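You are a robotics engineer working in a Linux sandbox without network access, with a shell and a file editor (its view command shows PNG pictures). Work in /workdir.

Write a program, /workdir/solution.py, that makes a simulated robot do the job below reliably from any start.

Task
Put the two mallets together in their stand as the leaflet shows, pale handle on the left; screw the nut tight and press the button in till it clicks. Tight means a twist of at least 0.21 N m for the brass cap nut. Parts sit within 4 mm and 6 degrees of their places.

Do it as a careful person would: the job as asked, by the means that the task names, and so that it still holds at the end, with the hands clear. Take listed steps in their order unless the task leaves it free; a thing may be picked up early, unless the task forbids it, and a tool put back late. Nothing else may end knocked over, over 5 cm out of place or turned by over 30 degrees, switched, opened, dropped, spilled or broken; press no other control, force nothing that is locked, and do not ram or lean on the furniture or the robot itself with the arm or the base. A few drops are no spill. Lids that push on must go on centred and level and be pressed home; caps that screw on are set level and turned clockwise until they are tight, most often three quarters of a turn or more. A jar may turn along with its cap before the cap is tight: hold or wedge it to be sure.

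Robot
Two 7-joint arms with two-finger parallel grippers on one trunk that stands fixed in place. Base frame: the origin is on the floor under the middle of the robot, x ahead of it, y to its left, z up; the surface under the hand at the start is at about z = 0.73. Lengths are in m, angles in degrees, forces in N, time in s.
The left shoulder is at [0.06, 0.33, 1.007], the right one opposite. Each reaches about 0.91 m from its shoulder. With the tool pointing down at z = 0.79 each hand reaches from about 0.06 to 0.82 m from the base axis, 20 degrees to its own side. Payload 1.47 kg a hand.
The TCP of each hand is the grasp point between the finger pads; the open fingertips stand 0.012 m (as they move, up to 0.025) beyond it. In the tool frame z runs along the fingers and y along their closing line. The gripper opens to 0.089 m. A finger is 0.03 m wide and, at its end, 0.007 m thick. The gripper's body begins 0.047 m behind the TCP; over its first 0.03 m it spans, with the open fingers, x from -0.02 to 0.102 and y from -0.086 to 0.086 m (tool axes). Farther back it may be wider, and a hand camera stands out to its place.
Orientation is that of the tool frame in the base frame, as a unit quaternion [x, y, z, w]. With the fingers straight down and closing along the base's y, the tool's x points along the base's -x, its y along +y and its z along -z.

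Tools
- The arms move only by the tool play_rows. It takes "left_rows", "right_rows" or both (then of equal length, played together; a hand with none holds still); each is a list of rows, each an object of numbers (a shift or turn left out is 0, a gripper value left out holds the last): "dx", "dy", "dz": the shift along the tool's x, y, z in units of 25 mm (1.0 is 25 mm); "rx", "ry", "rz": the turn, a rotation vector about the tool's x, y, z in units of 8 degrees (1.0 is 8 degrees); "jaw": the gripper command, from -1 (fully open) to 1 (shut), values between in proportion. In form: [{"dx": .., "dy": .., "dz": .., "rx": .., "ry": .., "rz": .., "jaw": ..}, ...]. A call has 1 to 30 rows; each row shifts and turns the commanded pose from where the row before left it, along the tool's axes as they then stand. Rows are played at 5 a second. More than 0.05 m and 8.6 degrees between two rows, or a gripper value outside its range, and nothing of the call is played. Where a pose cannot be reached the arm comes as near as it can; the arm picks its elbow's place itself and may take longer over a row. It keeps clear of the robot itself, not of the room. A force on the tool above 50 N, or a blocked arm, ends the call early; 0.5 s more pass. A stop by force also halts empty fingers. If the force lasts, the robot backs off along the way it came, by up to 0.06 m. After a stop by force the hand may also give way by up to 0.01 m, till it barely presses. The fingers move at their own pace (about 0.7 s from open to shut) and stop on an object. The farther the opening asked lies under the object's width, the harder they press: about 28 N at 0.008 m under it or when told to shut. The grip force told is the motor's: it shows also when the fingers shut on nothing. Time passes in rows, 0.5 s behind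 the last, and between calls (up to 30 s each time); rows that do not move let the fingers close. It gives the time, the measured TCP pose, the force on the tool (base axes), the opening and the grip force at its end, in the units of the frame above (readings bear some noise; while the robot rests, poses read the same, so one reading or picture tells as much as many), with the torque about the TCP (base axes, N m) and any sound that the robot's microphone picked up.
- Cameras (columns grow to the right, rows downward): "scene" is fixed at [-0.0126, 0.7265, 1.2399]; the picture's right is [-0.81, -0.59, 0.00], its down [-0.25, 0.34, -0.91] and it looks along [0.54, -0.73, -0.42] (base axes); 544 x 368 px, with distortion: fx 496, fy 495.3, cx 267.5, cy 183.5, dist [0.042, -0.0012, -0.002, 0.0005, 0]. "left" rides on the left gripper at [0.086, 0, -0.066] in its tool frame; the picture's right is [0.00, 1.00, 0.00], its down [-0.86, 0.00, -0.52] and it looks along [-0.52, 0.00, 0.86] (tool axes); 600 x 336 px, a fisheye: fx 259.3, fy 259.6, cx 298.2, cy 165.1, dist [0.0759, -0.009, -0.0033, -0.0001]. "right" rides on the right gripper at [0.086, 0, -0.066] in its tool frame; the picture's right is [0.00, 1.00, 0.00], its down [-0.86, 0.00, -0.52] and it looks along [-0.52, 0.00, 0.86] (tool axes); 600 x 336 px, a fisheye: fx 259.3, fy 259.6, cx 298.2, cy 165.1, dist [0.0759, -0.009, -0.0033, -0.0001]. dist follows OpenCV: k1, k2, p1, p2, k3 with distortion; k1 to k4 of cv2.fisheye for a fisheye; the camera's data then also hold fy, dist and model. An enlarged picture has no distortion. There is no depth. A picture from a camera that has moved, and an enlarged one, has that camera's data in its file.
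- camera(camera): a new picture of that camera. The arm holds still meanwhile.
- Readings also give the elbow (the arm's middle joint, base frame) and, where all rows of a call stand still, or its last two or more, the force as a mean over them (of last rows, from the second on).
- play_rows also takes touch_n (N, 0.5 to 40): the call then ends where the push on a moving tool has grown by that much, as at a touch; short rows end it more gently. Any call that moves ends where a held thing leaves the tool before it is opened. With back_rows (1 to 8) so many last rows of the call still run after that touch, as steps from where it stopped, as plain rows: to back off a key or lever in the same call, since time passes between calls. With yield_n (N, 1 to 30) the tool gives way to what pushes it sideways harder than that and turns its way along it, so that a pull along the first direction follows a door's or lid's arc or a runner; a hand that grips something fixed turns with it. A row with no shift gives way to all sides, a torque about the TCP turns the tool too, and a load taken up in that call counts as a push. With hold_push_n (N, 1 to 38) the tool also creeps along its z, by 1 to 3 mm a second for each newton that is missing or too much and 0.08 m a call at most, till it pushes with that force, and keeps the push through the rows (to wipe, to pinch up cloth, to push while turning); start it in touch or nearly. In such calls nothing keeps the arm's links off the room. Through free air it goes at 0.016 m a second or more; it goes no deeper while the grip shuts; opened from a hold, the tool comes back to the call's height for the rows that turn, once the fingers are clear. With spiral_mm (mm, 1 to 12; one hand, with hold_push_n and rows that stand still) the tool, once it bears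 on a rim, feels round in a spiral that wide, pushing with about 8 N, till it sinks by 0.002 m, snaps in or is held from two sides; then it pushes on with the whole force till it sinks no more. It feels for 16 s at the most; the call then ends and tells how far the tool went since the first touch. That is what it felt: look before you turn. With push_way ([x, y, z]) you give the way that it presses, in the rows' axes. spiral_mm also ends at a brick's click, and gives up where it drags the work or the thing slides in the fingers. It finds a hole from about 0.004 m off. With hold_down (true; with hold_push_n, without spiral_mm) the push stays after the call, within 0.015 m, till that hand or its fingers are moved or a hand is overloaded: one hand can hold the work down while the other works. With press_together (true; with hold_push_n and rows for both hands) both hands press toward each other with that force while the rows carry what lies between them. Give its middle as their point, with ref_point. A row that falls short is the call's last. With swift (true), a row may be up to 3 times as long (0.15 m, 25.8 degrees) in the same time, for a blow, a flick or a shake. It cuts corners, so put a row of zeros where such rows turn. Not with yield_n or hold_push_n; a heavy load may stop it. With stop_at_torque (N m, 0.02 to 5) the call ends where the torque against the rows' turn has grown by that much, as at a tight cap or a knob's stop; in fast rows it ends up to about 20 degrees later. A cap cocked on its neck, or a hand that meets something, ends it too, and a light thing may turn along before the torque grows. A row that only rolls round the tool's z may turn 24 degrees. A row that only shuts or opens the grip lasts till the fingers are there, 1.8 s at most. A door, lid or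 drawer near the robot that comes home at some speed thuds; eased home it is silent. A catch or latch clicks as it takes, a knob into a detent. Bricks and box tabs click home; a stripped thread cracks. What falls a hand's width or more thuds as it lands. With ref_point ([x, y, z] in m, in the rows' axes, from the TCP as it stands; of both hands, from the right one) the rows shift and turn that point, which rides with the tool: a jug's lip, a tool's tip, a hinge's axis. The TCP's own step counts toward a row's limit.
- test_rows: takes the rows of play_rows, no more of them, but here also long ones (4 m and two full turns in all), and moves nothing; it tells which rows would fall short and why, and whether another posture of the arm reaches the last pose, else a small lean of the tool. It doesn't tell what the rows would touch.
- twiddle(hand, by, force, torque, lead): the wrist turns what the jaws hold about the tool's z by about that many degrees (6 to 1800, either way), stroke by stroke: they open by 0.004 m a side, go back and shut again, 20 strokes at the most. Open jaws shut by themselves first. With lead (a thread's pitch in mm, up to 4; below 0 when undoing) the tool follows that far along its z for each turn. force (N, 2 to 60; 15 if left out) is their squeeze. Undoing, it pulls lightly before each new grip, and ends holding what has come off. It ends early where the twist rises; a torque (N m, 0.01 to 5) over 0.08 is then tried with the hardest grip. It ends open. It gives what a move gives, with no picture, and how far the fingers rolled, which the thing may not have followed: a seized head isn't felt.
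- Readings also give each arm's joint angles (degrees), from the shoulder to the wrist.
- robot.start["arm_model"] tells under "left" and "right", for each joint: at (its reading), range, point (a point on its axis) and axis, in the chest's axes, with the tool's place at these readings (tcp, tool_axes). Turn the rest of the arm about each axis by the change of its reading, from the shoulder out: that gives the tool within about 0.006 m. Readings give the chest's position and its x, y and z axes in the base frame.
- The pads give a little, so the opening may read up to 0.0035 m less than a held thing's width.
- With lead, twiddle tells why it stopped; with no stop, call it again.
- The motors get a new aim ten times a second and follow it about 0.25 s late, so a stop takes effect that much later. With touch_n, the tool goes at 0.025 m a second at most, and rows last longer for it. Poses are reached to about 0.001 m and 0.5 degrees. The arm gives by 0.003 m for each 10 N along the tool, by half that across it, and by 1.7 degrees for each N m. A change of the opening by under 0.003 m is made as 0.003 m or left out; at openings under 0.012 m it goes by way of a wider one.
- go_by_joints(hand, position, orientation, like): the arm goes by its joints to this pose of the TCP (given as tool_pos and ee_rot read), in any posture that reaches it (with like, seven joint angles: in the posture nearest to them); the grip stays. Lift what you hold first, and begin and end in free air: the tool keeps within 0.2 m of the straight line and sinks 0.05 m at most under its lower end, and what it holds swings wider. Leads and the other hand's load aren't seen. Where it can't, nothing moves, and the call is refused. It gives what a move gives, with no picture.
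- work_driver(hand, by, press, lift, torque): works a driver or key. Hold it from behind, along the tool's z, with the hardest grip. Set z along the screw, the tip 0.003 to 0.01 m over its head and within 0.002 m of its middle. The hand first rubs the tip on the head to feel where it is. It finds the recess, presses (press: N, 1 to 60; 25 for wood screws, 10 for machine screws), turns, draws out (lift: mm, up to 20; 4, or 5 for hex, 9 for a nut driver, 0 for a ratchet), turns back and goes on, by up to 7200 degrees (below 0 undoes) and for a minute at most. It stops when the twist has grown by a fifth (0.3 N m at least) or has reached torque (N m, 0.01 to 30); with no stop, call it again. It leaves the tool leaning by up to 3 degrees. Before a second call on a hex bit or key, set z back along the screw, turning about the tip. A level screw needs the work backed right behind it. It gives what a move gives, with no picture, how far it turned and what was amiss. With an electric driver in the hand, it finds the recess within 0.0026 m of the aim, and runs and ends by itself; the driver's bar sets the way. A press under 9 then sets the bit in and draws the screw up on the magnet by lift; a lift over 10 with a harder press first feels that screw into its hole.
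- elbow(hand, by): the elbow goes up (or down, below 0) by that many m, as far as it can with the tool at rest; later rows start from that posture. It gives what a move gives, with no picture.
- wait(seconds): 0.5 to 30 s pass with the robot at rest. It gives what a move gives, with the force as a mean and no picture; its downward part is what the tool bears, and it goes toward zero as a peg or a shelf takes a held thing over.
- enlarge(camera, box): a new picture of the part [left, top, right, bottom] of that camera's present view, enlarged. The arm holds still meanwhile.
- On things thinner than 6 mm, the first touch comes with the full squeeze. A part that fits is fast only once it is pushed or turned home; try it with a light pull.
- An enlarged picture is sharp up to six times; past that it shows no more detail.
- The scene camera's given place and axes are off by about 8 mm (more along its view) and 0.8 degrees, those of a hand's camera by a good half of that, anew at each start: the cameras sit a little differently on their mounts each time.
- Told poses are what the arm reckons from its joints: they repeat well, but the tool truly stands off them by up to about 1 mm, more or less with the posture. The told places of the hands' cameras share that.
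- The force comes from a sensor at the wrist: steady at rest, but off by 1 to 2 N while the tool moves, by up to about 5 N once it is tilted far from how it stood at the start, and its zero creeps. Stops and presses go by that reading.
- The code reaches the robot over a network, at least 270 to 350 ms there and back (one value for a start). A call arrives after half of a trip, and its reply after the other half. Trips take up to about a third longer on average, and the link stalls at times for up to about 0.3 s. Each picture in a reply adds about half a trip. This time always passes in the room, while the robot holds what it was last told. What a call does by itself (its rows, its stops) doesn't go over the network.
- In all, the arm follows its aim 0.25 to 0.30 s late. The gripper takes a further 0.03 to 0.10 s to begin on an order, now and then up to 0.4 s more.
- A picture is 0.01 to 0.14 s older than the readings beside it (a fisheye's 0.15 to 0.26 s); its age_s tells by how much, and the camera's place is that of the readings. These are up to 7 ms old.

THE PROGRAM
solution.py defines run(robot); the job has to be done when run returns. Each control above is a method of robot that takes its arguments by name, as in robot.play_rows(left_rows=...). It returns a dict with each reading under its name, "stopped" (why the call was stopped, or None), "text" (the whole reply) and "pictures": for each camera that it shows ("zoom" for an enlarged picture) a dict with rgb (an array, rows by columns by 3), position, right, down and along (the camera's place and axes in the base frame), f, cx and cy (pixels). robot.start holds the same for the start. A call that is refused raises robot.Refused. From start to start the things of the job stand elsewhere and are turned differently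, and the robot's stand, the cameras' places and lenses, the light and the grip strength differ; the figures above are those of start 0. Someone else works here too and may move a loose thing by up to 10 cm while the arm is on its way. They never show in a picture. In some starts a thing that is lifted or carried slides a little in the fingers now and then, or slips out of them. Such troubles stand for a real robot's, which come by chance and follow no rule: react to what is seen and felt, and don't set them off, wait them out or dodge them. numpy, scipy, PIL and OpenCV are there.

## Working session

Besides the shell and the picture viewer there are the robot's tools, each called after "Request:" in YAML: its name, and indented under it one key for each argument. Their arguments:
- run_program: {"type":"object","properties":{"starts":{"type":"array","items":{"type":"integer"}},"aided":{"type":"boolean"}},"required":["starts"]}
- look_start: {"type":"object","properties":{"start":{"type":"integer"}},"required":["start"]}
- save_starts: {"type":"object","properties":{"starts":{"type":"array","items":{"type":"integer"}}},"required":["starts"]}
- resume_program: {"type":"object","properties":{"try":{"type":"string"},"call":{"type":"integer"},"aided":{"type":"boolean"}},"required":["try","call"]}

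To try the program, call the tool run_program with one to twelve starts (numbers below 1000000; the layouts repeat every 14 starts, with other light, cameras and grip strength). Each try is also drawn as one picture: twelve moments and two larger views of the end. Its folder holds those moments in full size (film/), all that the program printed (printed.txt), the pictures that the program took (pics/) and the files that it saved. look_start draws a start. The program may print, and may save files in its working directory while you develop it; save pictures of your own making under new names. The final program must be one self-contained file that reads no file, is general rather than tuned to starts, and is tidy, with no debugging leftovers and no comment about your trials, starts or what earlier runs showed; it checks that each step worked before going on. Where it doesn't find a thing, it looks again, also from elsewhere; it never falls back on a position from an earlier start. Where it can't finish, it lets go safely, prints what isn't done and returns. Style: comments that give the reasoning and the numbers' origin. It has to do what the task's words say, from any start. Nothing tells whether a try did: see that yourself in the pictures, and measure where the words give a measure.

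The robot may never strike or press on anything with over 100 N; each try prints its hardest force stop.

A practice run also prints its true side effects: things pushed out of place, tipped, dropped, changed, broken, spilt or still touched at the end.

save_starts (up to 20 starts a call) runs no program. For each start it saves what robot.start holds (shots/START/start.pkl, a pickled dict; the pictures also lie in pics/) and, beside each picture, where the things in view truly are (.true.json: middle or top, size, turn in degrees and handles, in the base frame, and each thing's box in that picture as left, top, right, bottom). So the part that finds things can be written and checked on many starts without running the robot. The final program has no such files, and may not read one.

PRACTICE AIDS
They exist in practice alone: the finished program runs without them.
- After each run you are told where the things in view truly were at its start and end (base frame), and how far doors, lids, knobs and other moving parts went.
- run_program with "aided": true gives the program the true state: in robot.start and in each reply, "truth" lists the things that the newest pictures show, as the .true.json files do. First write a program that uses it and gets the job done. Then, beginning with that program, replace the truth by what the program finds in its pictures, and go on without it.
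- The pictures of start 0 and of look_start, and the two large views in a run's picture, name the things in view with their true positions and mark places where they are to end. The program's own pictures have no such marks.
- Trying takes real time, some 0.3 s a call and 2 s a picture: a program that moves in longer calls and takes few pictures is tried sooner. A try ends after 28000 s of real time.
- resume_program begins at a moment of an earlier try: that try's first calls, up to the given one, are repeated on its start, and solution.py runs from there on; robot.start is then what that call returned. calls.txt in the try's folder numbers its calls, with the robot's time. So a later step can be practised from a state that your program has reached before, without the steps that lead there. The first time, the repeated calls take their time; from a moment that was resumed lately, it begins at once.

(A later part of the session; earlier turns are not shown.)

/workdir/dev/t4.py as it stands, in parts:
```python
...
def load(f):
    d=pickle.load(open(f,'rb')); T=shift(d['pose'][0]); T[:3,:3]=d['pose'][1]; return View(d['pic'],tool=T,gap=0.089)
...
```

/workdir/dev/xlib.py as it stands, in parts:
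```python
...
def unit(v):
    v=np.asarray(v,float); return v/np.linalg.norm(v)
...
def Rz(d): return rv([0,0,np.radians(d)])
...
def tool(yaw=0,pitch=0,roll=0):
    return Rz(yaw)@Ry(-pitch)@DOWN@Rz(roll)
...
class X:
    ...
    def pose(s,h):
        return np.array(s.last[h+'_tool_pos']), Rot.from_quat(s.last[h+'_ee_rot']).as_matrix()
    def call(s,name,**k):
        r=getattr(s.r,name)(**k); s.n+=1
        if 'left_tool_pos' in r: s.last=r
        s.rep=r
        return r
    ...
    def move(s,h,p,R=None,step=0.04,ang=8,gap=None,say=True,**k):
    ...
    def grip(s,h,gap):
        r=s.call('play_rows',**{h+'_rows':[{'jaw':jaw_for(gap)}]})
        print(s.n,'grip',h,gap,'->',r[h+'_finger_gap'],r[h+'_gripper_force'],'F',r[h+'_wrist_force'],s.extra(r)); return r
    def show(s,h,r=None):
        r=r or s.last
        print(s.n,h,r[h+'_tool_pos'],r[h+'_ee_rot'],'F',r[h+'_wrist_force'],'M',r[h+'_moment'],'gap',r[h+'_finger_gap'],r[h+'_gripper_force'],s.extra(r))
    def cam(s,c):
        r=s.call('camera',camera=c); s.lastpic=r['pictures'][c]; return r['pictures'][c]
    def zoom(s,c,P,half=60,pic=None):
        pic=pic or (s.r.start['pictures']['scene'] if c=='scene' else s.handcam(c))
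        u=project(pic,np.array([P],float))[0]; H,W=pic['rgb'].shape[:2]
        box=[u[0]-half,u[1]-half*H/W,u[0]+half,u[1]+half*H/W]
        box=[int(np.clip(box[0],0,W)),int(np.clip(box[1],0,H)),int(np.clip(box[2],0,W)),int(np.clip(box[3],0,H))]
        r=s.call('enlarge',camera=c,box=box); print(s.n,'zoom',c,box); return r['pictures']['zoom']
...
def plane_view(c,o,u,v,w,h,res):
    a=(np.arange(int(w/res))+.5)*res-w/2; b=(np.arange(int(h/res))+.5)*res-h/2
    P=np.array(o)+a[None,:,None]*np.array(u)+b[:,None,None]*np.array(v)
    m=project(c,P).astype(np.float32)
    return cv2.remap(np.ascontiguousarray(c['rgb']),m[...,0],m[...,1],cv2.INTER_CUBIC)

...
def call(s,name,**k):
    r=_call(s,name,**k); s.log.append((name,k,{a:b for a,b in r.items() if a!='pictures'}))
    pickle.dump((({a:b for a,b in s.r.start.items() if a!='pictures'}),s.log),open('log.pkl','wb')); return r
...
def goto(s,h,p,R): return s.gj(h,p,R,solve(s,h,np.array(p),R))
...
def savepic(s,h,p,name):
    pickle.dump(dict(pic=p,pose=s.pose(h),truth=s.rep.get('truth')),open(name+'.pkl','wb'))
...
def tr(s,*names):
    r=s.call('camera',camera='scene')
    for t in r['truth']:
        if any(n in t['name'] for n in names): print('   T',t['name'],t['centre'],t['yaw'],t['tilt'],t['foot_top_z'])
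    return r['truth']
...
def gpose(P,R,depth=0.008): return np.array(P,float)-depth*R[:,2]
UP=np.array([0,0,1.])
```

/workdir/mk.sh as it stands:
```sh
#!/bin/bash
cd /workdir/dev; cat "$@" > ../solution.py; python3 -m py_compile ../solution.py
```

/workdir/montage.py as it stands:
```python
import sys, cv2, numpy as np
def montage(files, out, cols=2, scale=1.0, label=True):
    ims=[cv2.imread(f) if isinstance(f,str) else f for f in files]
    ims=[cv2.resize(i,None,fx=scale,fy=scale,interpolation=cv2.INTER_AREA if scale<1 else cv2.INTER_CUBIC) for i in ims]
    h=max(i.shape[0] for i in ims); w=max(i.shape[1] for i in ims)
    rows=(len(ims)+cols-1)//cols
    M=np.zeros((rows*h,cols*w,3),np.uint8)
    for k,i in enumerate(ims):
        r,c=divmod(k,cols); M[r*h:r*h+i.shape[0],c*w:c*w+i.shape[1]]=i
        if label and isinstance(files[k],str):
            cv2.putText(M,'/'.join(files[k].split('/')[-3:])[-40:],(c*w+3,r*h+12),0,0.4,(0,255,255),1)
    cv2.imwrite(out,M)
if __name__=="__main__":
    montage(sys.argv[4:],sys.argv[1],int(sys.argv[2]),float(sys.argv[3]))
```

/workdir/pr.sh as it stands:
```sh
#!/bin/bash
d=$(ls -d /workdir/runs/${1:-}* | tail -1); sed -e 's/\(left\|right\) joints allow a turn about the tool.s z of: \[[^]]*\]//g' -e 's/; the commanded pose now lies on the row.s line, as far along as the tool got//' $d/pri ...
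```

```bash
cd /workdir/dev; cat > t6.py <<'EOF'
from xlib import *
import sys,glob; sys.path.insert(0,'..')
from montage import montage
def grid(im,res,step=0.01):
    im=cv2.convertScaleAbs(im[:,:,::-1].copy(),alpha=1.8); h,w=im.shape[:2]; o=im.copy()
    for k in range(-30,31):
        c=(0,0,255) if k==0 else (255,255,255) if k%5==0 else (255,200,0)
        u=int(round(w/2+k*step/res-.5)); cv2.line(o,(u,0),(u,h),c,1); v=int(round(h/2+k*step/res-.5)); cv2.line(o,(0,v),(w,v),c,1)
    return cv2.addWeighted(im,.7,o,.3,0)
D=sorted(glob.glob('../runs/*'))[-1]+'/'; ims=[]
for n,ax,big in (('g0_0.03',0,0),('g1_0.0',1,0),('g1_0.03',1,0),('g1_0.089',1,0),('w0',0,1),('w1',1,1)):
    d=pickle.load(open(D+n+'.pkl','rb')); p,R=d['pose']; res=0.0008 if big else 0.00045
    im=plane_view(d['pic'],p-R[:,2]*(0.15 if big else 0.05),R[:,ax],R[:,2],res*520.01,res*(500.01 if big else 400.01),res); ims.append(grid(im,res))
montage(ims,'../m.png',3)
EOF
python3 t6.py; ../pr.sh | tail -12
```

```text
16 zoom scene [9, 0, 389, 232]
17 gj left [0.62 0.1  0.98] err [ 0.3  0.3 -0.1] 0.24 dt 5.1 [26.5, 20.7, -2.1, 138.3, 5.4, -53.8, -1.2] [ 25.  21.  -1. 138.   5. -54.  -2.] 
18 grip left 0.089 -> 0.0888 0.0 F [0.0, 0.0, -0.1] 
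20 grip left 0.055 -> 0.0547 0.0 F [0.1, -0.1, 0.2] 
22 grip left 0.03 -> 0.03 0.0 F [0.1, -0.1, 0.3] 
24 grip left 0.0 -> 0.0 22.9 F [0.2, -0.2, 0.3] 
26 move left [0.6198 0.0998 0.9302] err [0.7 0.1 0. ] 0.14 F [0.0, 0.0, 0.1] M [-0.02, 0.02, -0.01] gap 0.0 
[25.8, 29.8, -1.8, 136.4, 4.3, -61.1, 0.0]
27 move left [0.6205 0.0999 0.8802] err [-0.7  0.2 -0.1] 0.07 F [0.2, -0.5, 0.1] M [0.01, 0.04, 0.06] gap 0.0 
[25.5, 39.3, -1.5, 133.2, 4.2, -67.4, 0.6]
28 move left [0.6198 0.1001 0.9801] err [-0.7 -0.1 -0.4] 0.14 F [-0.2, -0.3, 0.1] M [0.0, 0.0, 0.06] gap 0.0 
[25.8, 20.5, -1.5, 138.4, 5.1, -53.8, -1.2]
```

View /workdir/m.png

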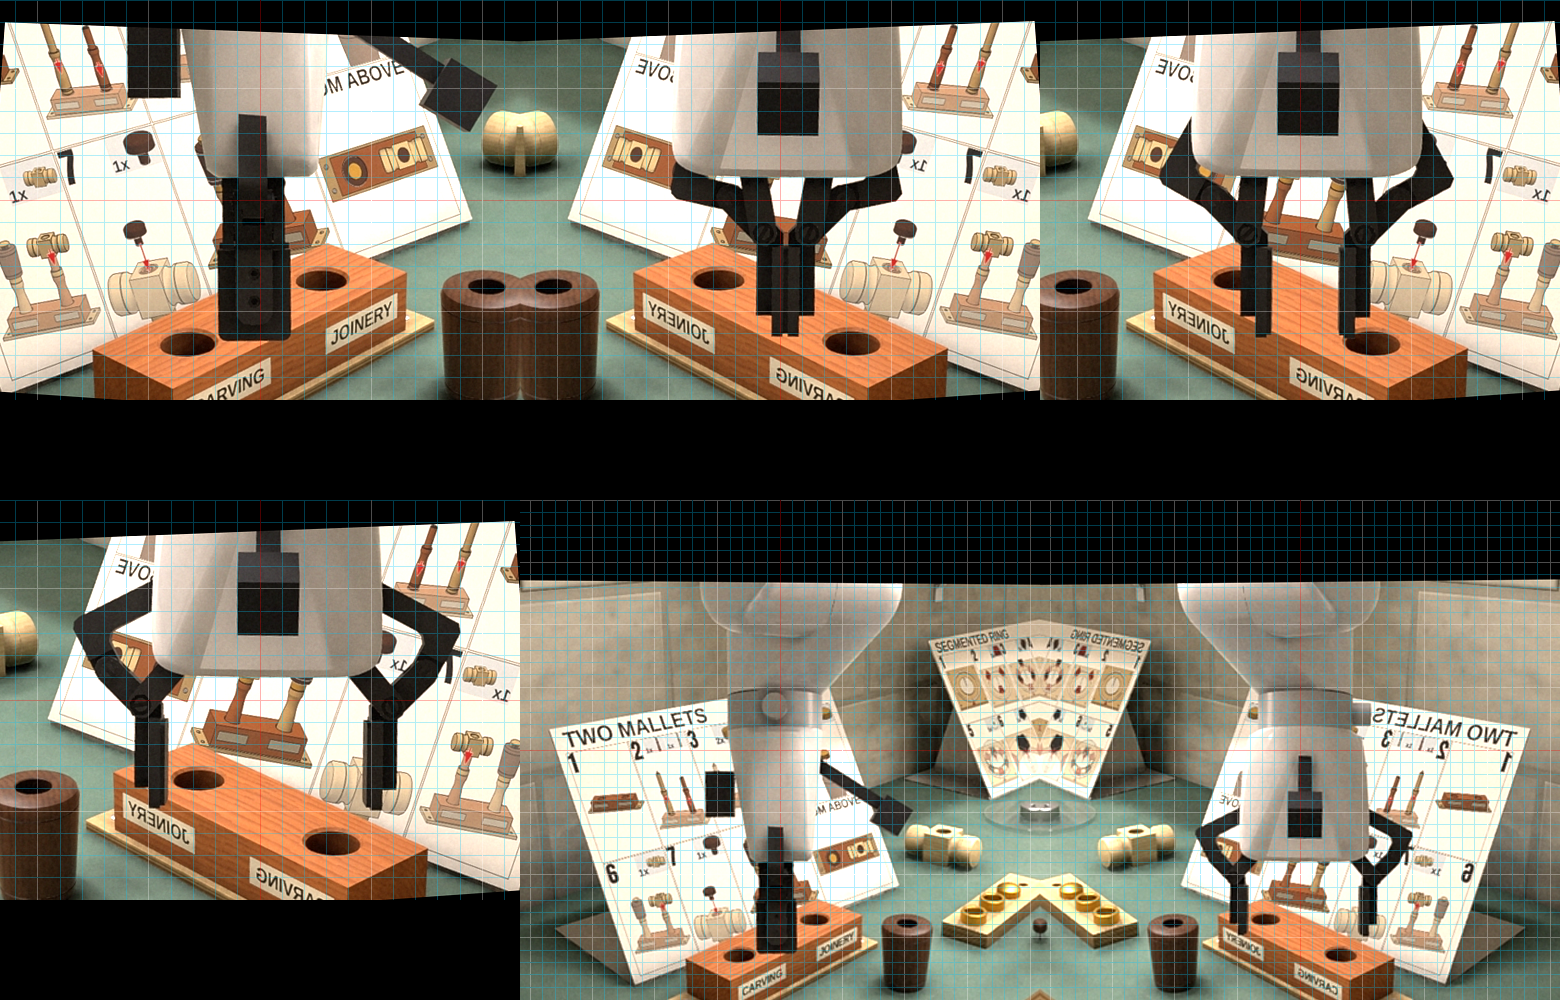

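```bash
cd /workdir/dev; cat >> xlib.py <<'EOF'
def tipz(g): return 0.0255-0.0546+np.sqrt(0.0546**2-(g/2-0.0085)**2)
def lowgrip(P,R,g,u):
    """TCP so that the lowest finger corner is at height P[2], and the axis through P lies u outward of it"""
    sx=-1 if R[2,0]>1e-6 else 1
    h=unit(R[:,0]*[1,1,0])*-sx
    return np.array(P,float)-u*h-R@[sx*0.016,0,tipz(g)]
def fine(s,h,p,R,**k):
    s.move(h,p,R,say=False,**k); s.move(h,p,R,step=0.01)
X.fine=fine
def push(s,h,n,rows=10,**k):
    p,R=s.pose(h); w=R.T@-UP
    r=s.call('play_rows',**{h+'_rows':[{}]*rows},hold_push_n=n,push_way=[float(v) for v in w],**k); print('  push',n,k,'went',(s.pose(h)[0]-p)*1000,'t',r['time_s']); s.show(h); return r
X.push=push
HL=np.array([0.625,0.13,0.738]); HR=np.array([0.625,0.01,0.738])
EOF
cat > e5.py <<'EOF'
def run(robot):
    x=X(robot)
    d=Rz(-26)@[1,0,0]
    x.goto('right',[0.35,-0.3,1.05],tool(0,20,180))
    for name,butt,H in (('brown',[0.4809,0.4055,0.7575],HR),('pale stud',[0.4501,0.3431,0.7575],HL)):
        R=tool(-26,-15,180); G=np.array(butt)+0.145*d; p=gpose(G,R)
        x.goto('left',p+0.12*UP,R); x.grip('left',0.05)
        x.move('left',p,R,step=0.02)
        x.grip('left',0.0)
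        x.move('left',p+0.2*UP,R,step=0.03)
        R2=tool(-20 if H is HL else -25,75,180); p2=gpose(H+0.145*UP,R2)
        x.goto('left',p2+0.14*UP,R2)
        x.fine('left',p2+0.058*UP+[0.002,0,0],R2); x.tr(name)
        if H is HR: x.push('left',8,rows=25,yield_n=2)
        else: x.push('left',10,rows=5,spiral_mm=4)
        x.tr(name)
        x.grip('left',0.05)
        p3,_=x.pose('left'); x.move('left',p3-0.06*R2[:,2],R2,step=0.02); x.tr(name)
        x.move('left',p3-0.06*R2[:,2]+0.12*UP,R2)
    x.goto('left',[0.35,0.3,1.05],tool(0,20,180))
    for F,H,top,th in (([0.5199,-0.1632],HL,0.956,30),([0.5247,-0.2132],HR,0.918,30)):
        R=tool(20,th,180); p=lowgrip(F+[0.7515],R,0.031,0.004)
        x.goto('right',p+0.12*UP,R); x.grip('right',0.042)
        x.move('right',p,R,step=0.02); x.move('right',p,R)
        x.grip('right',0.0); p,_=x.pose('right')
        x.move('right',p+0.25*UP,R,step=0.03); x.tr('ferrule'); x.savepic('right',x.zoom('right',F+[1.007],90),'held_f')
        R2=tool(35,th,180); p2=H*[1,1,0]+[0,0,top]+R2@R.T@(p-(F+[0.75]))
        x.goto('right',p2+0.04*UP,R2); x.fine('right',p2+0.008*UP,R2); x.tr('ferrule'); x.zoom('scene',H*[1,1,0]+[0,0,top],40)
        x.move('right',p2+(0.858-top-0.004)*UP,R2,step=0.005,touch_n=4); x.tr('ferrule','handle'); x.zoom('scene',H*[1,1,0]+[0,0,0.9],70)
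        x.grip('right',0.045); p3,_=x.pose('right');  x.move('right',p3+0.13*UP,R2,step=0.02); x.tr('ferrule','handle')
EOF
/workdir/mk.sh xlib.py e5.py
```

```text
(no output)
```

Request:
run_program:
  starts: [0]
  aided: true

```text
start 0: the program ran to its end; ended at 133 s after 70 calls; force stops 0; side effects: mallet ferrule on the floor; picture: runs/007_start0/film.png
truly, at the start (base frame, m): pale studded handle middle [0.548, 0.295, 0.758], turned -116.0 degrees; brass ferrule middle [0.52, -0.163, 0.757], turned -85.0 degrees; dark tapered head middle [0.509, -0.011, 0.767], turned -11.0 degrees; brown bored handle middle [0.562, 0.366, 0.758], turned -116.0 degrees; brass ferrule middle [0.525, -0.213, 0.757], turned -85.0 degrees; pale cross head middle [0.691, -0.347, 0.753], turned -173.0 degrees; brass cap nut middle [0.529, -0.26, 0.758], turned -85.0 degrees; dark wooden button middle [0.452, -0.213, 0.742], turned 68.0 degrees; fittings block middle [0.527, -0.235, 0.74], turned -85.0 degrees; handle cradle middle [0.528, 0.344, 0.741], turned -116.0 degrees; mallet leaflet middle [0.792, -0.021, 0.863], turned -96.0 degrees
truly, at the end (base frame, m): pale studded handle middle [0.597, 0.136, 0.873], turned -115.0 degrees; brass ferrule middle [0.984, 0.898, 0.007], turned -49.0 degrees; dark tapered head middle [0.509, -0.011, 0.767], turned -11.0 degrees; brown bored handle middle [0.625, 0.01, 0.828], turned -115.0 degrees; brass ferrule middle [0.625, 0.01, 0.865], turned -70.0 degrees; pale cross head middle [0.691, -0.347, 0.753], turned -173.0 degrees; brass cap nut middle [0.529, -0.26, 0.758], turned -85.0 degrees; dark wooden button middle [0.452, -0.213, 0.742], turned 68.0 degrees; mallet leaflet middle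 [0.794, -0.021, 0.863], turned -97.0 degrees; handle cradle middle [0.528, 0.344, 0.741], turned -116.0 degrees; fittings block middle [0.527, -0.235, 0.74], turned -85.0 degrees
ight [ 0.5222 -0.2141  0.7812] err [-0.6926  0.4126 -0.3934] 0.53 F [0.2, -0.1, 0.9] M [-0.01, 0.11, 0.03] gap 0.042 right joints allow a turn about the tool's z of: [360.0, -70.0]
56 grip right 0.0 -> 0.0319 27.6 F [0.3, -0.4, 1.2] right joints allow a turn about the tool's z of: [360.0, -70.0]
57 move right [ 0.522  -0.2139  1.0304] err [-0.4  0.   0. ] 0.34 F [0.4, -0.1, 0.3] M [-0.03, 0.11, 0.01] gap 0.0319 right joints allow a turn about the tool's z of: [230.0, -210.0]
   T brass ferrule [0.984, 0.898, 0.007] -49.0 180 [0.0, 0.014]
   T brass ferrule [0.526, -0.214, 1.008] -85.0 0 [1.001, 1.015]
59 zoom right [209, 187, 389, 288]
60 gj right [0.6226 0.0086 0.9884] err [-0.3732  0.775  -0.2   ] 0.21 dt 2.9 [27.9, 16.6, 3.1, 104.2, 2.7, 29.4, -6.2] [ 29.  17.   2. 104.   3.  29.  -7.] 
62 move right [0.6226 0.0086 0.9564] err [ 1.2268 -0.425   0.3   ] 0.45 F [0.5, -0.1, 0.2] M [-0.02, 0.13, 0.03] gap 0.0319 right joints allow a turn about the tool's z of: [220.0, -210.0]
   T brass ferrule [0.984, 0.898, 0.007] -49.0 180 [0.0, 0.014]
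   T brass ferrule [0.627, 0.009, 0.934] -70.0 1 [0.926, 0.941]
64 zoom scene [181, 103, 261, 157]
65 move right [0.6226 0.0086 0.8844] err [-1.5732  0.675   3.4   ] 0.32 F [0.5, -0.2, 1.0] M [0.0, 0.11, 0.03] gap 0.0319 right joints allow a turn about the tool's z of: [220.0, -210.0] | stopped in row 15 (right hand): the force on the tool changed by as much as was asked; the commanded pose now lies on the row's line, as far along as the tool got
   T pale studded handle [0.597, 0.136, 0.873] -115.0 17 [0.763, 0.983]
   T brass ferrule [0.984, 0.898, 0.007] -49.0 180 [0.0, 0.014]
   T brown bored handle [0.625, 0.01, 0.828] -115.0 0 [0.738, 0.918]
   T brass ferrule [0.625, 0.01, 0.865] -70.0 0 [0.858, 0.872]
   T handle cradle [0.528, 0.344, 0.741] -116.0 0 [0.73, 0.752]
67 zoom scene [152, 91, 292, 185]
68 grip right 0.045 -> 0.0449 0.2 F [0.4, -0.3, 0.7] right joints allow a turn about the tool's z of: [220.0, -210.0]
69 move right [0.621  0.0093 1.0178] err [ 0.  -0.3 -0.1] 0.17 F [0.4, -0.1, 0.7] M [-0.04, 0.1, 0.02] gap 0.0449 right joints allow a turn about the tool's z of: [190.0, -200.0]
   T pale studded handle [0.597, 0.136, 0.873] -115.0 17 [0.763, 0.983]
   T brass ferrule [0.984, 0.898, 0.007] -49.0 180 [0.0, 0.014]
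   T brown bored handle [0.625, 0.01, 0.828] -115.0 0 [0.738, 0.918]
   T brass ferrule [0.625, 0.01, 0.865] -70.0 0 [0.858, 0.872]
   T handle cradle [0.528, 0.344, 0.741] -116.0 0 [0.73, 0.752]
```

```bash
cd /workdir; ./pr.sh | grep -v ' gj \|zoom\|cradle' | cut -c1-330 | head -32; P=$(ls -d runs/* | tail -1)/pics; python3 montage.py m.png 3 0.7 $P/*zoom.png
```

```text
3 grip left 0.05 -> 0.0499 0.0 F [-0.2, -0.2, 0.4] 
4 move left [0.6131 0.341  0.7652] err [-0.5861  0.2715  0.8726] 0.08 F [0.0, 0.0, 0.1] M [-0.01, -0.02, 0.0] gap 0.0499 
5 grip left 0.0 -> 0.0211 28.0 F [0.0, 0.1, 0.0] 
6 move left [0.6131 0.341  0.9652] err [-0.1861  0.7715 -0.6274] 0.29 F [0.4, 0.1, -1.2] M [-0.02, 0.02, 0.01] gap 0.0211 
9 move left [0.62   0.0133 0.9431] err [-0.1966 -0.9657 -0.7706] 0.22 F [-0.1, -0.1, -1.1] M [-0.02, -0.05, 0.02] gap 0.0211 
   T brown bored handle [0.627, 0.01, 0.886] -115.0 0 [0.796, 0.977]
  push 8 {'yield_n': 2} went [  0.5   0.4 -58. ] t 27.3
11 left [0.6203, 0.0127, 0.8843] [0.777, -0.169, 0.591, 0.136] F [-1.5, 0.0, 7.4] M [0.0, -0.01, 0.0] gap 0.0211 27.9 
   T brown bored handle [0.627, 0.01, 0.828] -114.0 1 [0.738, 0.919]
13 grip left 0.05 -> 0.0504 0.0 F [0.0, 0.0, -0.3] 
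14 move left [0.5677 0.0373 0.8997] err [-0.3744  0.3069 -4.9291] 0.59 F [0.2, -0.1, 0.2] M [0.0, 0.03, 0.0] gap 0.0504 
   T brown bored handle [0.625, 0.01, 0.828] -115.0 0 [0.738, 0.918]
16 move left [0.5677 0.0373 1.0197] err [-0.1744 -0.1931 -0.4291] 0.40 F [0.0, -0.2, 0.1] M [0.0, 0.02, 0.03] gap 0.0504 
18 grip left 0.05 -> 0.0504 0.0 F [0.1, -0.1, -0.1] 
19 move left [0.5823 0.2786 0.7652] err [ 0.3139 -0.4285  0.1726] 0.19 F [0.7, 0.1, 0.3] M [-0.03, 0.09, 0.01] gap 0.0504 
20 grip left 0.0 -> 0.0211 28.3 F [0.3, 0.1, 0.1] 
21 move left [0.5823 0.2786 0.9652] err [-0.5861  0.0715 -0.4274] 0.21 F [0.2, -0.1, -1.1] M [-0.02, -0.01, 0.0] gap 0.0211 
24 move left [0.6197 0.1326 0.9431] err [-0.1386  0.1571 -0.9706] 0.42 F [0.0, -0.1, -0.8] M [0.0, 0.02, 0.0] gap 0.0211 
   T pale studded handle [0.631, 0.13, 0.901] -110.0 5 [0.791, 1.012]
  push 10 {'spiral_mm': 4} went [ -0.5   3.4 -13.5] t 69.3
26 left [0.6191, 0.1362, 0.9286] [0.78, -0.131, 0.602, 0.108] F [-2.3, -2.8, 8.5] M [-0.34, 0.1, 0.01] gap 0.0216 27.6  | the left tool went since the first touch: [-0.0006, 0.0036, -0.0006]
   T pale studded handle [0.63, 0.133, 0.889] -108.0 5 [0.779, 0.999]
28 grip left 0.05 -> 0.0504 0.1 F [-0.2, 0.0, 0.1] 
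29 move left [0.5646 0.1558 0.9441] err [ 0.5604  4.078  -5.6291] 0.83 F [0.0, 0.1, 0.7] M [0.0, 0.06, -0.04] gap 0.0504 
   T pale studded handle [0.598, 0.136, 0.873] -115.0 16 [0.763, 0.983]
31 move left [0.5646 0.1558 1.0641] err [-0.2396 -0.722  -0.0291] 0.22 F [-0.2, 0.0, 0.3] M [-0.01, 0.02, 0.01] gap 0.0504 
34 grip right 0.042 -> 0.0415 0.1 F [0.3, -0.2, 0.8] 
35 move right [ 0.5174 -0.1641  0.7812] err [-0.0926 -0.0874  0.2066] 0.19 F [0.2, -0.4, 1.2] M [0.0, 0.13, 0.02] gap 0.0415 
36 move right [ 0.5174 -0.1641  0.7812] err [0.2074 0.1126 0.1066] 0.38 F [0.5, -0.2, 0.9] M [-0.01, 0.14, 0.03] gap 0.0415 
37 grip right 0.0 -> 0.0319 28.4 F [0.2, -0.5, 1.0] 
38 move right [ 0.5175 -0.1642  1.0311] err [-0.1 -1.2  0.1] 0.33 F [0.4, -0.3, 0.4] M [0.0, 0.12, 0.03] gap 0.0319 
   T brass ferrule [0.52, -0.165, 1.007] -84.0 1 [1.0, 1.014]
```

View /workdir/m.png

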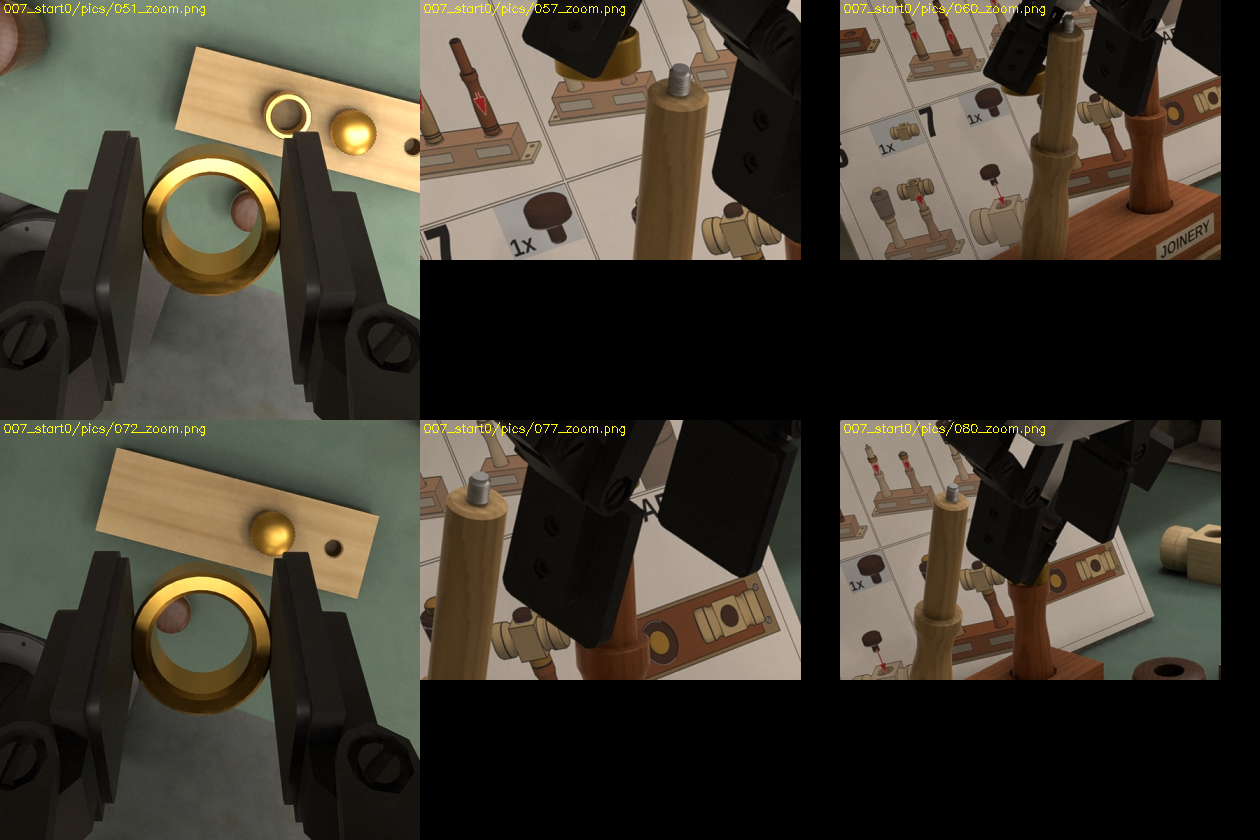

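```bash
cd /workdir/dev; cat > e6.py <<'EOF'
def run(robot):
    x=X(robot); robot.start['pictures']=pickle.load(open('/workdir/shots/0/start.pkl','rb'))['pictures']
    p,R=x.pose('left'); x.savepic('left',x.cam('left'),'heldh_f')
    r=x.call('enlarge',camera='left',box=[140,16,460,336]); x.savepic('left',r['pictures']['zoom'],'heldh_z')
    # tracking: sum of commands against the measured pose
    c=np.zeros(3)
    for d in [(0,0,0),(0,0,0),(.5,0,0),(.5,0,0),(.5,0,0),(.5,0,0),(-.5,0,0),(-.5,0,0),(-.5,0,0),(-.5,0,0),(0,0,5),(0,0,5),(0,0,-5),(0,0,-5),(0,1,0),(0,-1,0),(0,0,0)]:
        c+=d; w=R.T@np.array(d)/25; x.call('play_rows',left_rows=[dict(dx=w[0],dy=w[1],dz=w[2])]); p1,R1=x.pose('left')
        print(d,'err',(p1-p)*1000-c,np.degrees(Rot.from_matrix(R1@R.T).as_rotvec()).round(2))
    R2=tool(-25,70,180); p2=gpose(HL+0.149*UP,R2)
    x.fine('left',p2+0.055*UP,R2); x.tr('pale stud')
    x.push('left',8,rows=25,yield_n=2); x.tr('pale stud')
    x.grip('left',0.05)
    p3,_=x.pose('left'); x.move('left',p3-0.06*R2[:,2],R2,step=0.02); x.tr('pale stud')
    x.move('left',p3-0.06*R2[:,2]+0.12*UP,R2)
    x.goto('left',[0.35,0.3,1.05],tool(0,20,180))
    for F,H,top,th in (([0.5199,-0.1632],HL,0.956,30),([0.5247,-0.2132],HR,0.918,30)):
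        R=tool(20,th,180); p=lowgrip(F+[0.7515],R,0.031,0.004)
        x.goto('right',p+0.12*UP,R); x.grip('right',0.042)
        x.move('right',p,R,step=0.02); x.move('right',p,R)
        x.grip('right',0.0); p,_=x.pose('right')
        x.move('right',p+0.27*UP,R,step=0.03)
        R2=tool(35,th,180); p2=H*[1,1,0]+[0,0,top]+R2@R.T@(p-(F+[0.75]))
        x.goto('right',p2+0.04*UP,R2); x.fine('right',p2+0.008*UP,R2); x.tr('ferrule'); x.savepic('right',x.zoom('right',H*[1,1,0]+[0,0,top],110),'held_f%d'%(top*1000))
        x.move('right',p2+(0.858-top-0.004)*UP,R2,step=0.005,touch_n=4); x.tr('ferrule','stud','bored')
        x.grip('right',0.045); p3,_=x.pose('right');  x.move('right',p3+0.13*UP,R2,step=0.02); x.tr('ferrule','stud','bored')
    F=np.array([0.5095,-0.0108,0.73]); R=tool(35,30,180); p=gpose(F+0.05*UP,R)
    x.goto('right',p+0.15*UP,R); x.grip('right',0.075); x.fine('right',p,R,step=0.02); x.grip('right',0); p,_=x.pose('right')
    x.move('right',p+0.25*UP,R,step=0.03); x.tr('tapered'); p2=HL*[1,1,0]+[0,0,0.956]+p-F
    x.fine('right',p2+0.02*UP,R); x.tr('tapered'); x.savepic('right',x.zoom('right',p2+0.02*UP,150),'held_h')
    x.move('right',p2-0.09*UP,R,step=0.005,touch_n=5); x.tr('tapered','stud')
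    x.grip('right',0.07); p3,_=x.pose('right');  x.move('right',p3+0.09*UP,R,step=0.02); x.tr('tapered','stud'); x.savepic('right',x.zoom('right',HL+0.21*UP,80),'stud')
EOF
/workdir/mk.sh xlib.py e6.py; grep -n . ../runs/007_start0/calls.txt | sed -n 22,27p
```

```text
22:22 47.9 s go_by_joints
23:23 49.4 s play_rows
24:24 50.5 s play_rows
25:25 50.8 s camera
26:26 69.3 s play_rows
27:27 69.7 s camera
```

Request:
resume_program:
  try: "007_start0"
  call: 24
  aided: true

```text
start 0: the program ran to its end; ended at 167 s after 78 calls; force stops 0; side effects: none; picture: runs/008_start0/film.png
truly, at the start (base frame, m): pale studded handle middle [0.548, 0.295, 0.758], turned -116.0 degrees; brass ferrule middle [0.52, -0.163, 0.757], turned -85.0 degrees; dark tapered head middle [0.509, -0.011, 0.767], turned -11.0 degrees; brown bored handle middle [0.562, 0.366, 0.758], turned -116.0 degrees; brass ferrule middle [0.525, -0.213, 0.757], turned -85.0 degrees; pale cross head middle [0.691, -0.347, 0.753], turned -173.0 degrees; brass cap nut middle [0.529, -0.26, 0.758], turned -85.0 degrees; dark wooden button middle [0.452, -0.213, 0.742], turned 68.0 degrees; fittings block middle [0.527, -0.235, 0.74], turned -85.0 degrees; handle cradle middle [0.528, 0.344, 0.741], turned -116.0 degrees; mallet leaflet middle [0.792, -0.021, 0.863], turned -96.0 degrees
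truly, at the end (base frame, m): pale studded handle middle [0.625, 0.13, 0.847], turned -115.0 degrees; brass ferrule middle [0.625, 0.131, 0.865], turned -70.0 degrees; dark tapered head middle [0.625, 0.13, 0.909], turned -11.0 degrees; brown bored handle middle [0.625, 0.01, 0.828], turned -115.0 degrees; brass ferrule middle [0.625, 0.01, 0.865], turned -70.0 degrees; pale cross head middle [0.691, -0.347, 0.753], turned -173.0 degrees; brass cap nut middle [0.529, -0.26, 0.758], turned -85.0 degrees; dark wooden button middle [0.452, -0.213, 0.742], turned 68.0 degrees; mallet leaflet middle [0.792, -0.021, 0.863], turned -96.0 degrees; handle cradle middle [0.528, 0.344, 0.741], turned -116.0 degrees
ove right [0.6231 0.0082 1.0157] err [-1.  -0.8  0. ] 0.31 F [0.5, -0.6, 0.2] M [0.05, 0.11, 0.05] gap 0.0449 right joints allow a turn about the tool's z of: [190.0, -200.0]
   T pale studded handle [0.625, 0.13, 0.847] -115.0 0 [0.738, 0.956]
   T brass ferrule [0.625, 0.131, 0.865] -70.0 0 [0.858, 0.872]
   T brown bored handle [0.625, 0.01, 0.828] -115.0 0 [0.738, 0.918]
   T brass ferrule [0.625, 0.01, 0.865] -70.0 0 [0.858, 0.872]
62 gj right [ 0.5062 -0.0131  0.9369] err [-0.2234 -0.2057 -0.3282] 0.22 dt 2.4 [30.0, 1.5, 5.4, 133.3, -1.7, 15.2, 1.7] [ 35.   1.  -0. 133.  -1.  15.   1.] 
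63 grip right 0.075 -> 0.0749 0.1 F [0.5, -0.3, 0.7] right joints allow a turn about the tool's z of: [170.0, -170.0]
65 move right [ 0.5062 -0.0131  0.7869] err [-0.1234 -0.1057 -0.6282] 0.38 F [0.8, -0.1, 0.4] M [-0.03, 0.14, 0.02] gap 0.0749 right joints allow a turn about the tool's z of: [250.0, -250.0]
66 grip right 0 -> 0.054 27.8 F [0.2, -0.2, 0.6] right joints allow a turn about the tool's z of: [250.0, -250.0]
67 move right [ 0.5063 -0.0133  1.0366] err [-0.2  0.1  0. ] 0.22 F [0.8, -0.1, -0.3] M [-0.04, 0.17, 0.03] gap 0.054 right joints allow a turn about the tool's z of: [180.0, -180.0]
   T dark tapered head [0.51, -0.012, 1.017] -11.0 0 [0.98, 1.055]
70 move right [0.6218 0.1275 1.0326] err [ 0.2  0.  -0.2] 0.37 F [0.5, 0.2, -0.3] M [-0.07, 0.15, 0.01] gap 0.054 right joints allow a turn about the tool's z of: [190.0, -200.0]
   T dark tapered head [0.626, 0.128, 1.013] -11.0 0 [0.976, 1.051]
72 zoom right [147, 179, 447, 336]
73 move right [0.6218 0.1275 0.9226] err [0.3 1.2 5.8] 0.42 F [0.1, 0.0, 1.3] M [-0.02, 0.08, 0.02] gap 0.054 right joints allow a turn about the tool's z of: [200.0, -210.0] | stopped in row 22 (right hand): the force on the tool changed by as much as was asked; the commanded pose now lies on the row's line, as far along as the tool got
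   T pale studded handle [0.625, 0.13, 0.847] -115.0 0 [0.738, 0.956]
   T dark tapered head [0.625, 0.129, 0.91] -11.0 0 [0.872, 0.947]
75 grip right 0.07 -> 0.0701 0.1 F [1.0, 0.0, 0.7] right joints allow a turn about the tool's z of: [200.0, -210.0]
76 move right [0.6218 0.1273 1.0187] err [-0.1  0.1 -0.3] 0.31 F [0.6, 0.0, 0.6] M [-0.05, 0.14, 0.01] gap 0.0701 right joints allow a turn about the tool's z of: [190.0, -200.0]
   T pale studded handle [0.625, 0.13, 0.847] -115.0 0 [0.738, 0.956]
   T dark tapered head [0.625, 0.13, 0.909] -11.0 0 [0.872, 0.947]
78 zoom right [218, 170, 378, 260]
```

```bash
cd /workdir; ./pr.sh | grep -v ' gj \|zoom\|cradle\| grip ' | cut -c1-230 | head -52; P=$(ls -d runs/* | tail -1)/pics; python3 montage.py m.png 3 0.7 $P/*zoom.png
```

```text
(0, 0, 0) err [0.  0.1 0.1] [0. 0. 0.]
(0, 0, 0) err [0.  0.1 0.1] [-0.12 -0.14 -0.07]
(0.5, 0, 0) err [-0.5  0.2  0.1] [-0.12 -0.14 -0.07]
(0.5, 0, 0) err [-0.2 -0.8  0.1] [-0.09  0.02 -0.07]
(0.5, 0, 0) err [0.4 0.2 0. ] [-0.12 -0.14 -0.07]
(0.5, 0, 0) err [-0.2  0.1 -0.1] [-0.02  0.   -0.16]
(-0.5, 0, 0) err [ 0.3  0.1 -0.1] [-0.05 -0.15 -0.16]
(-0.5, 0, 0) err [ 0.  -0.6  1. ] [0. 0. 0.]
(-0.5, 0, 0) err [ 0.6 -0.5  0.9] [0. 0. 0.]
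(-0.5, 0, 0) err [-0.4  0.   0.5] [-0.12 -0.14 -0.07]
(0, 0, 5) err [-0.3 -0.1  0.2] [-0.09  0.02 -0.07]
(0, 0, 5) err [ 0.  -0.2  0.8] [-0.12 -0.14 -0.07]
(0, 0, -5) err [-0.2 -0.1  0.5] [0. 0. 0.]
(0, 0, -5) err [ 0.  -0.3  0.4] [-0.12 -0.14 -0.07]
(0, 1, 0) err [0.4 0.4 0.2] [-0.12 -0.14 -0.07]
(0, -1, 0) err [-0.1 -0.3  0.8] [-0.02  0.   -0.16]
(0, 0, 0) err [ 0.  -0.1  0.7] [-0.02  0.   -0.16]
21 move left [0.6182 0.1332 0.9447] err [0.2132 0.3229 0.0638] 0.54 F [0.2, 0.1, -0.9] M [-0.02, 0.0, -0.02] gap 0.0211 
   T pale studded handle [0.626, 0.131, 0.903] -115.0 1 [0.794, 1.013]
  push 8 {'yield_n': 2} went [ -0.4  -0.9 -56.2] t 78.8
23 left [0.618, 0.1326, 0.8886] [0.798, -0.18, 0.561, 0.125] F [-0.6, -0.1, 6.6] M [-0.1, 0.04, 0.01] gap 0.0211 27.7 
   T pale studded handle [0.625, 0.13, 0.847] -115.0 0 [0.738, 0.956]
26 move left [0.5669 0.1565 0.9091] err [-1.101   0.8721 -4.9212] 0.54 F [-0.1, -0.1, 0.0] M [-0.02, -0.01, 0.02] gap 0.0504 
   T pale studded handle [0.625, 0.13, 0.847] -115.0 0 [0.738, 0.956]
28 move left [0.5669 0.1565 1.0291] err [ 0.599  -0.3279  0.2788] 0.45 F [-0.2, -0.3, 0.1] M [0.0, 0.01, 0.05] gap 0.0504 
32 move right [ 0.5174 -0.1641  0.7812] err [-0.4926  0.0126  0.0066] 0.35 F [0.3, -0.2, 0.9] M [-0.02, 0.11, 0.02] gap 0.0415 
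33 move right [ 0.5174 -0.1641  0.7812] err [0.5074 0.0126 0.1066] 0.15 F [0.3, -0.2, 1.2] M [-0.02, 0.14, 0.01] gap 0.0415 
35 move right [ 0.5174 -0.1642  1.0516] err [-0.7 -1.1 -0.5] 0.08 F [0.6, -0.3, 0.3] M [0.01, 0.15, 0.03] gap 0.0319 
38 move right [0.6228 0.1284 0.9956] err [-0.544 -0.087  0.4  ] 0.22 F [0.4, -0.4, 0.3] M [-0.01, 0.12, 0.05] gap 0.0319 
   T brass ferrule [0.625, 0.128, 0.972] -69.0 0 [0.964, 0.979]
   T brass ferrule [0.525, -0.213, 0.757] -85.0 0 [0.75, 0.764]
41 move right [0.6228 0.1284 0.8856] err [ 0.656  0.513 16.4  ] 0.56 F [0.4, 0.0, 1.9] M [-0.06, 0.16, 0.01] gap 0.0319  | stopped in row 22 (right hand): the force on the tool changed by as much as was asked
   T pale studded handle [0.626, 0.129, 0.847] -115.0 1 [0.738, 0.957]
   T brass ferrule [0.627, 0.129, 0.878] -70.0 0 [0.871, 0.885]
   T brown bored handle [0.625, 0.01, 0.828] -115.0 0 [0.738, 0.918]
   T brass ferrule [0.525, -0.213, 0.757] -85.0 0 [0.75, 0.764]
44 move right [0.6235 0.1287 1.032 ] err [0.1 0.  0. ] 0.34 F [0.6, -0.1, 0.3] M [-0.02, 0.12, 0.03] gap 0.0449 
   T pale studded handle [0.625, 0.13, 0.847] -115.0 0 [0.738, 0.956]
   T brass ferrule [0.625, 0.131, 0.865] -70.0 0 [0.858, 0.872]
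   T brown bored handle [0.625, 0.01, 0.828] -115.0 0 [0.738, 0.918]
   T brass ferrule [0.525, -0.213, 0.757] -85.0 0 [0.75, 0.764]
48 move right [ 0.5222 -0.2141  0.7812] err [ 0.2074 -0.0874 -0.1934] 0.13 F [0.4, 0.0, 1.2] M [-0.05, 0.16, 0.0] gap 0.042 
49 move right [ 0.5222 -0.2141  0.7812] err [ 0.0074 -0.2874 -0.3934] 0.13 F [0.5, 0.1, 1.0] M [-0.05, 0.16, 0.0] gap 0.042 
51 move right [ 0.5222 -0.2144  1.0509] err [-1.2  0.7  0.3] 0.35 F [0.3, -0.3, 0.7] M [0.0, 0.15, 0.02] gap 0.0319 
54 move right [0.6229 0.0082 0.9569] err [0.5042 0.2062 0.1   ] 0.24 F [0.4, -0.2, 0.2] M [-0.01, 0.12, 0.04] gap 0.0319 
   T brass ferrule [0.625, 0.131, 0.865] -70.0 0 [0.858, 0.872]
   T brass ferrule [0.627, 0.009, 0.933] -70.0 0 [0.926, 0.94]
57 move right [0.6229 0.0082 0.8849] err [-0.5958  0.7062  4.    ] 0.22 F [0.1, 0.1, 3.8] M [0.09, 0.2, 0.06] gap 0.0319 
   T pale studded handle [0.625, 0.13, 0.847] -115.0 0 [0.738, 0.956]
   T brass ferrule [0.625, 0.131, 0.865] -70.0 0 [0.858, 0.872]
   T brown bored handle [0.625, 0.01, 0.828] -115.0 1 [0.738, 0.919]
   T brass ferrule [0.626, 0.009, 0.865] -70.0 0 [0.858, 0.872]
```

View /workdir/m.png

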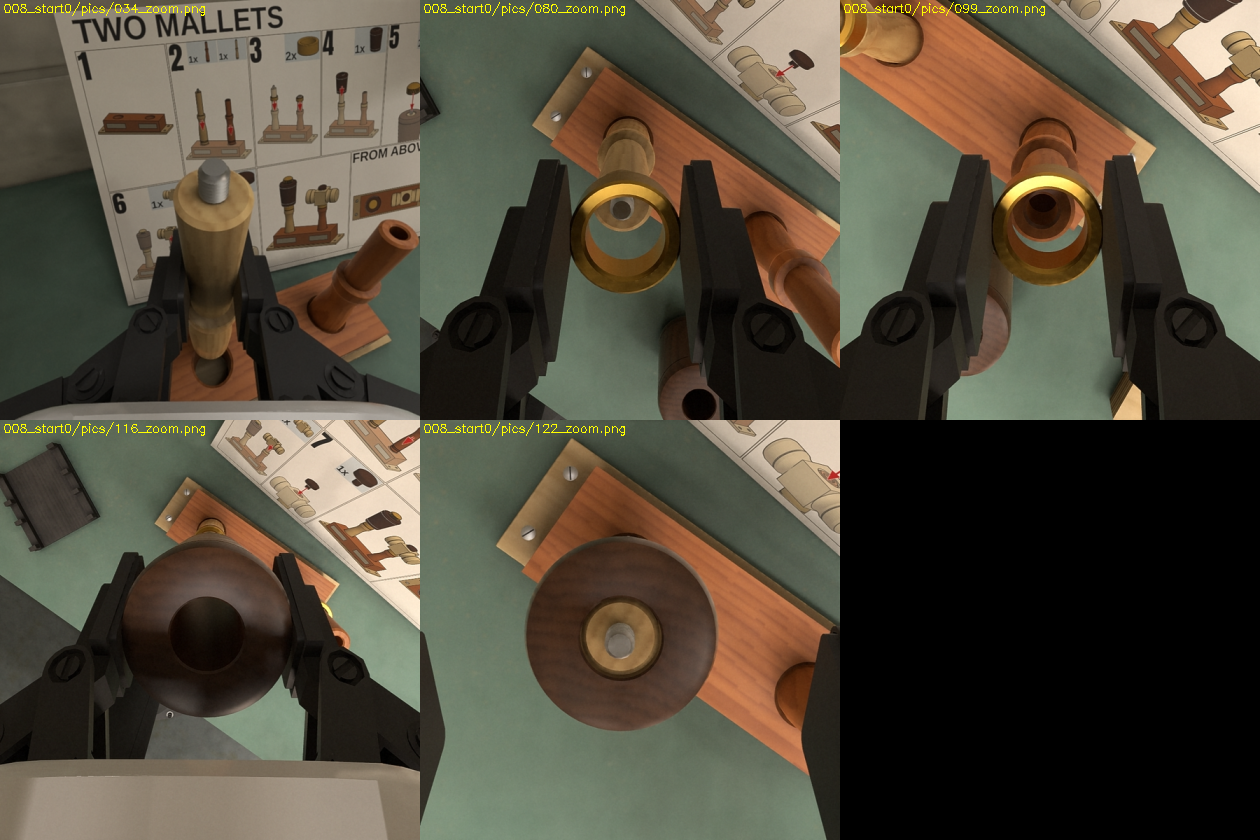

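```bash
cd /workdir/dev; cat > e7.py <<'EOF'
def run(robot):
    x=X(robot); robot.start['pictures']=pickle.load(open('/workdir/shots/0/start.pkl','rb'))['pictures']
    F=[0.5293,-0.260]; R=tool(20,0,180); p=np.array(F+[0.7515+tipz(0.029)])
    x.goto('right',p+0.2*UP,R); x.grip('right',0.042); x.fine('right',p,R,step=0.03); x.grip('right',0); p,_=x.pose('right')
    x.move('right',p+0.06*UP,R); x.savepic('right',x.zoom('right',p+0.04*UP,90),'held_n'); q=np.array([0.46,0.03,p[2]-0.02])
    x.move('right',q+0.08*UP,R); x.fine('right',q+0.005*UP,R); x.move('right',q-0.004*UP,R,touch_n=3,step=0.003); x.grip('right',0.045); x.move('right',q+0.15*UP,R)
    N=[t for t in x.tr('nut') if 'nut' in t['name']][0]['centre']
    x.goto('right',[0.35,-0.25,1.05],tool(20,60,180)); x.grip('right',0.06)
    R=tool(-30,0,180); p=np.array(N[:2]+[0.733+tipz(0.029)])
    x.goto('left',p+0.2*UP,R); x.grip('left',0.042); x.fine('left',p,R,step=0.03); x.grip('left',0); p,_=x.pose('left')
    x.move('left',[p[0],p[1],1.05],R); x.tr('nut')
    R2=tool(25,77,180); g=gpose(HL+0.09*UP,R2,0.01)
    x.goto('right',g-0.09*R2[:,2]+0.1*UP,R2); x.move('right',g-0.06*R2[:,2],R2); x.fine('right',g,R2,step=0.015); x.grip('right',0); x.tr('stud')
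    t=np.array([0.625,0.13,0.956+0.005+p[2]-0.73])
    x.move('left',t+0.03*UP,R); x.fine('left',t,R); x.tr('nut','stud'); x.savepic('left',x.zoom('left',t-0.02*UP,90),'held_n2'); x.savepic('right',x.cam('right'),'hold')
    x.move('left',t-0.015*UP,R,step=0.002,touch_n=3); x.tr('nut','stud'); x.zoom('scene',t-0.02*UP,45)
    for i in range(3):
        r=x.call('twiddle',hand='left',by=360,force=15,torque=0.3,lead=1.25); x.show('left'); print(r['time_s'],r['stopped'],r['left_joint angles']); x.tr('nut','stud')
    x.zoom('scene',t-0.02*UP,45)
EOF
/workdir/mk.sh xlib.py e7.py; tail -2 ../runs/008_start0/calls.txt
```

```text
101 166.6 s camera
102 167.1 s enlarge
```

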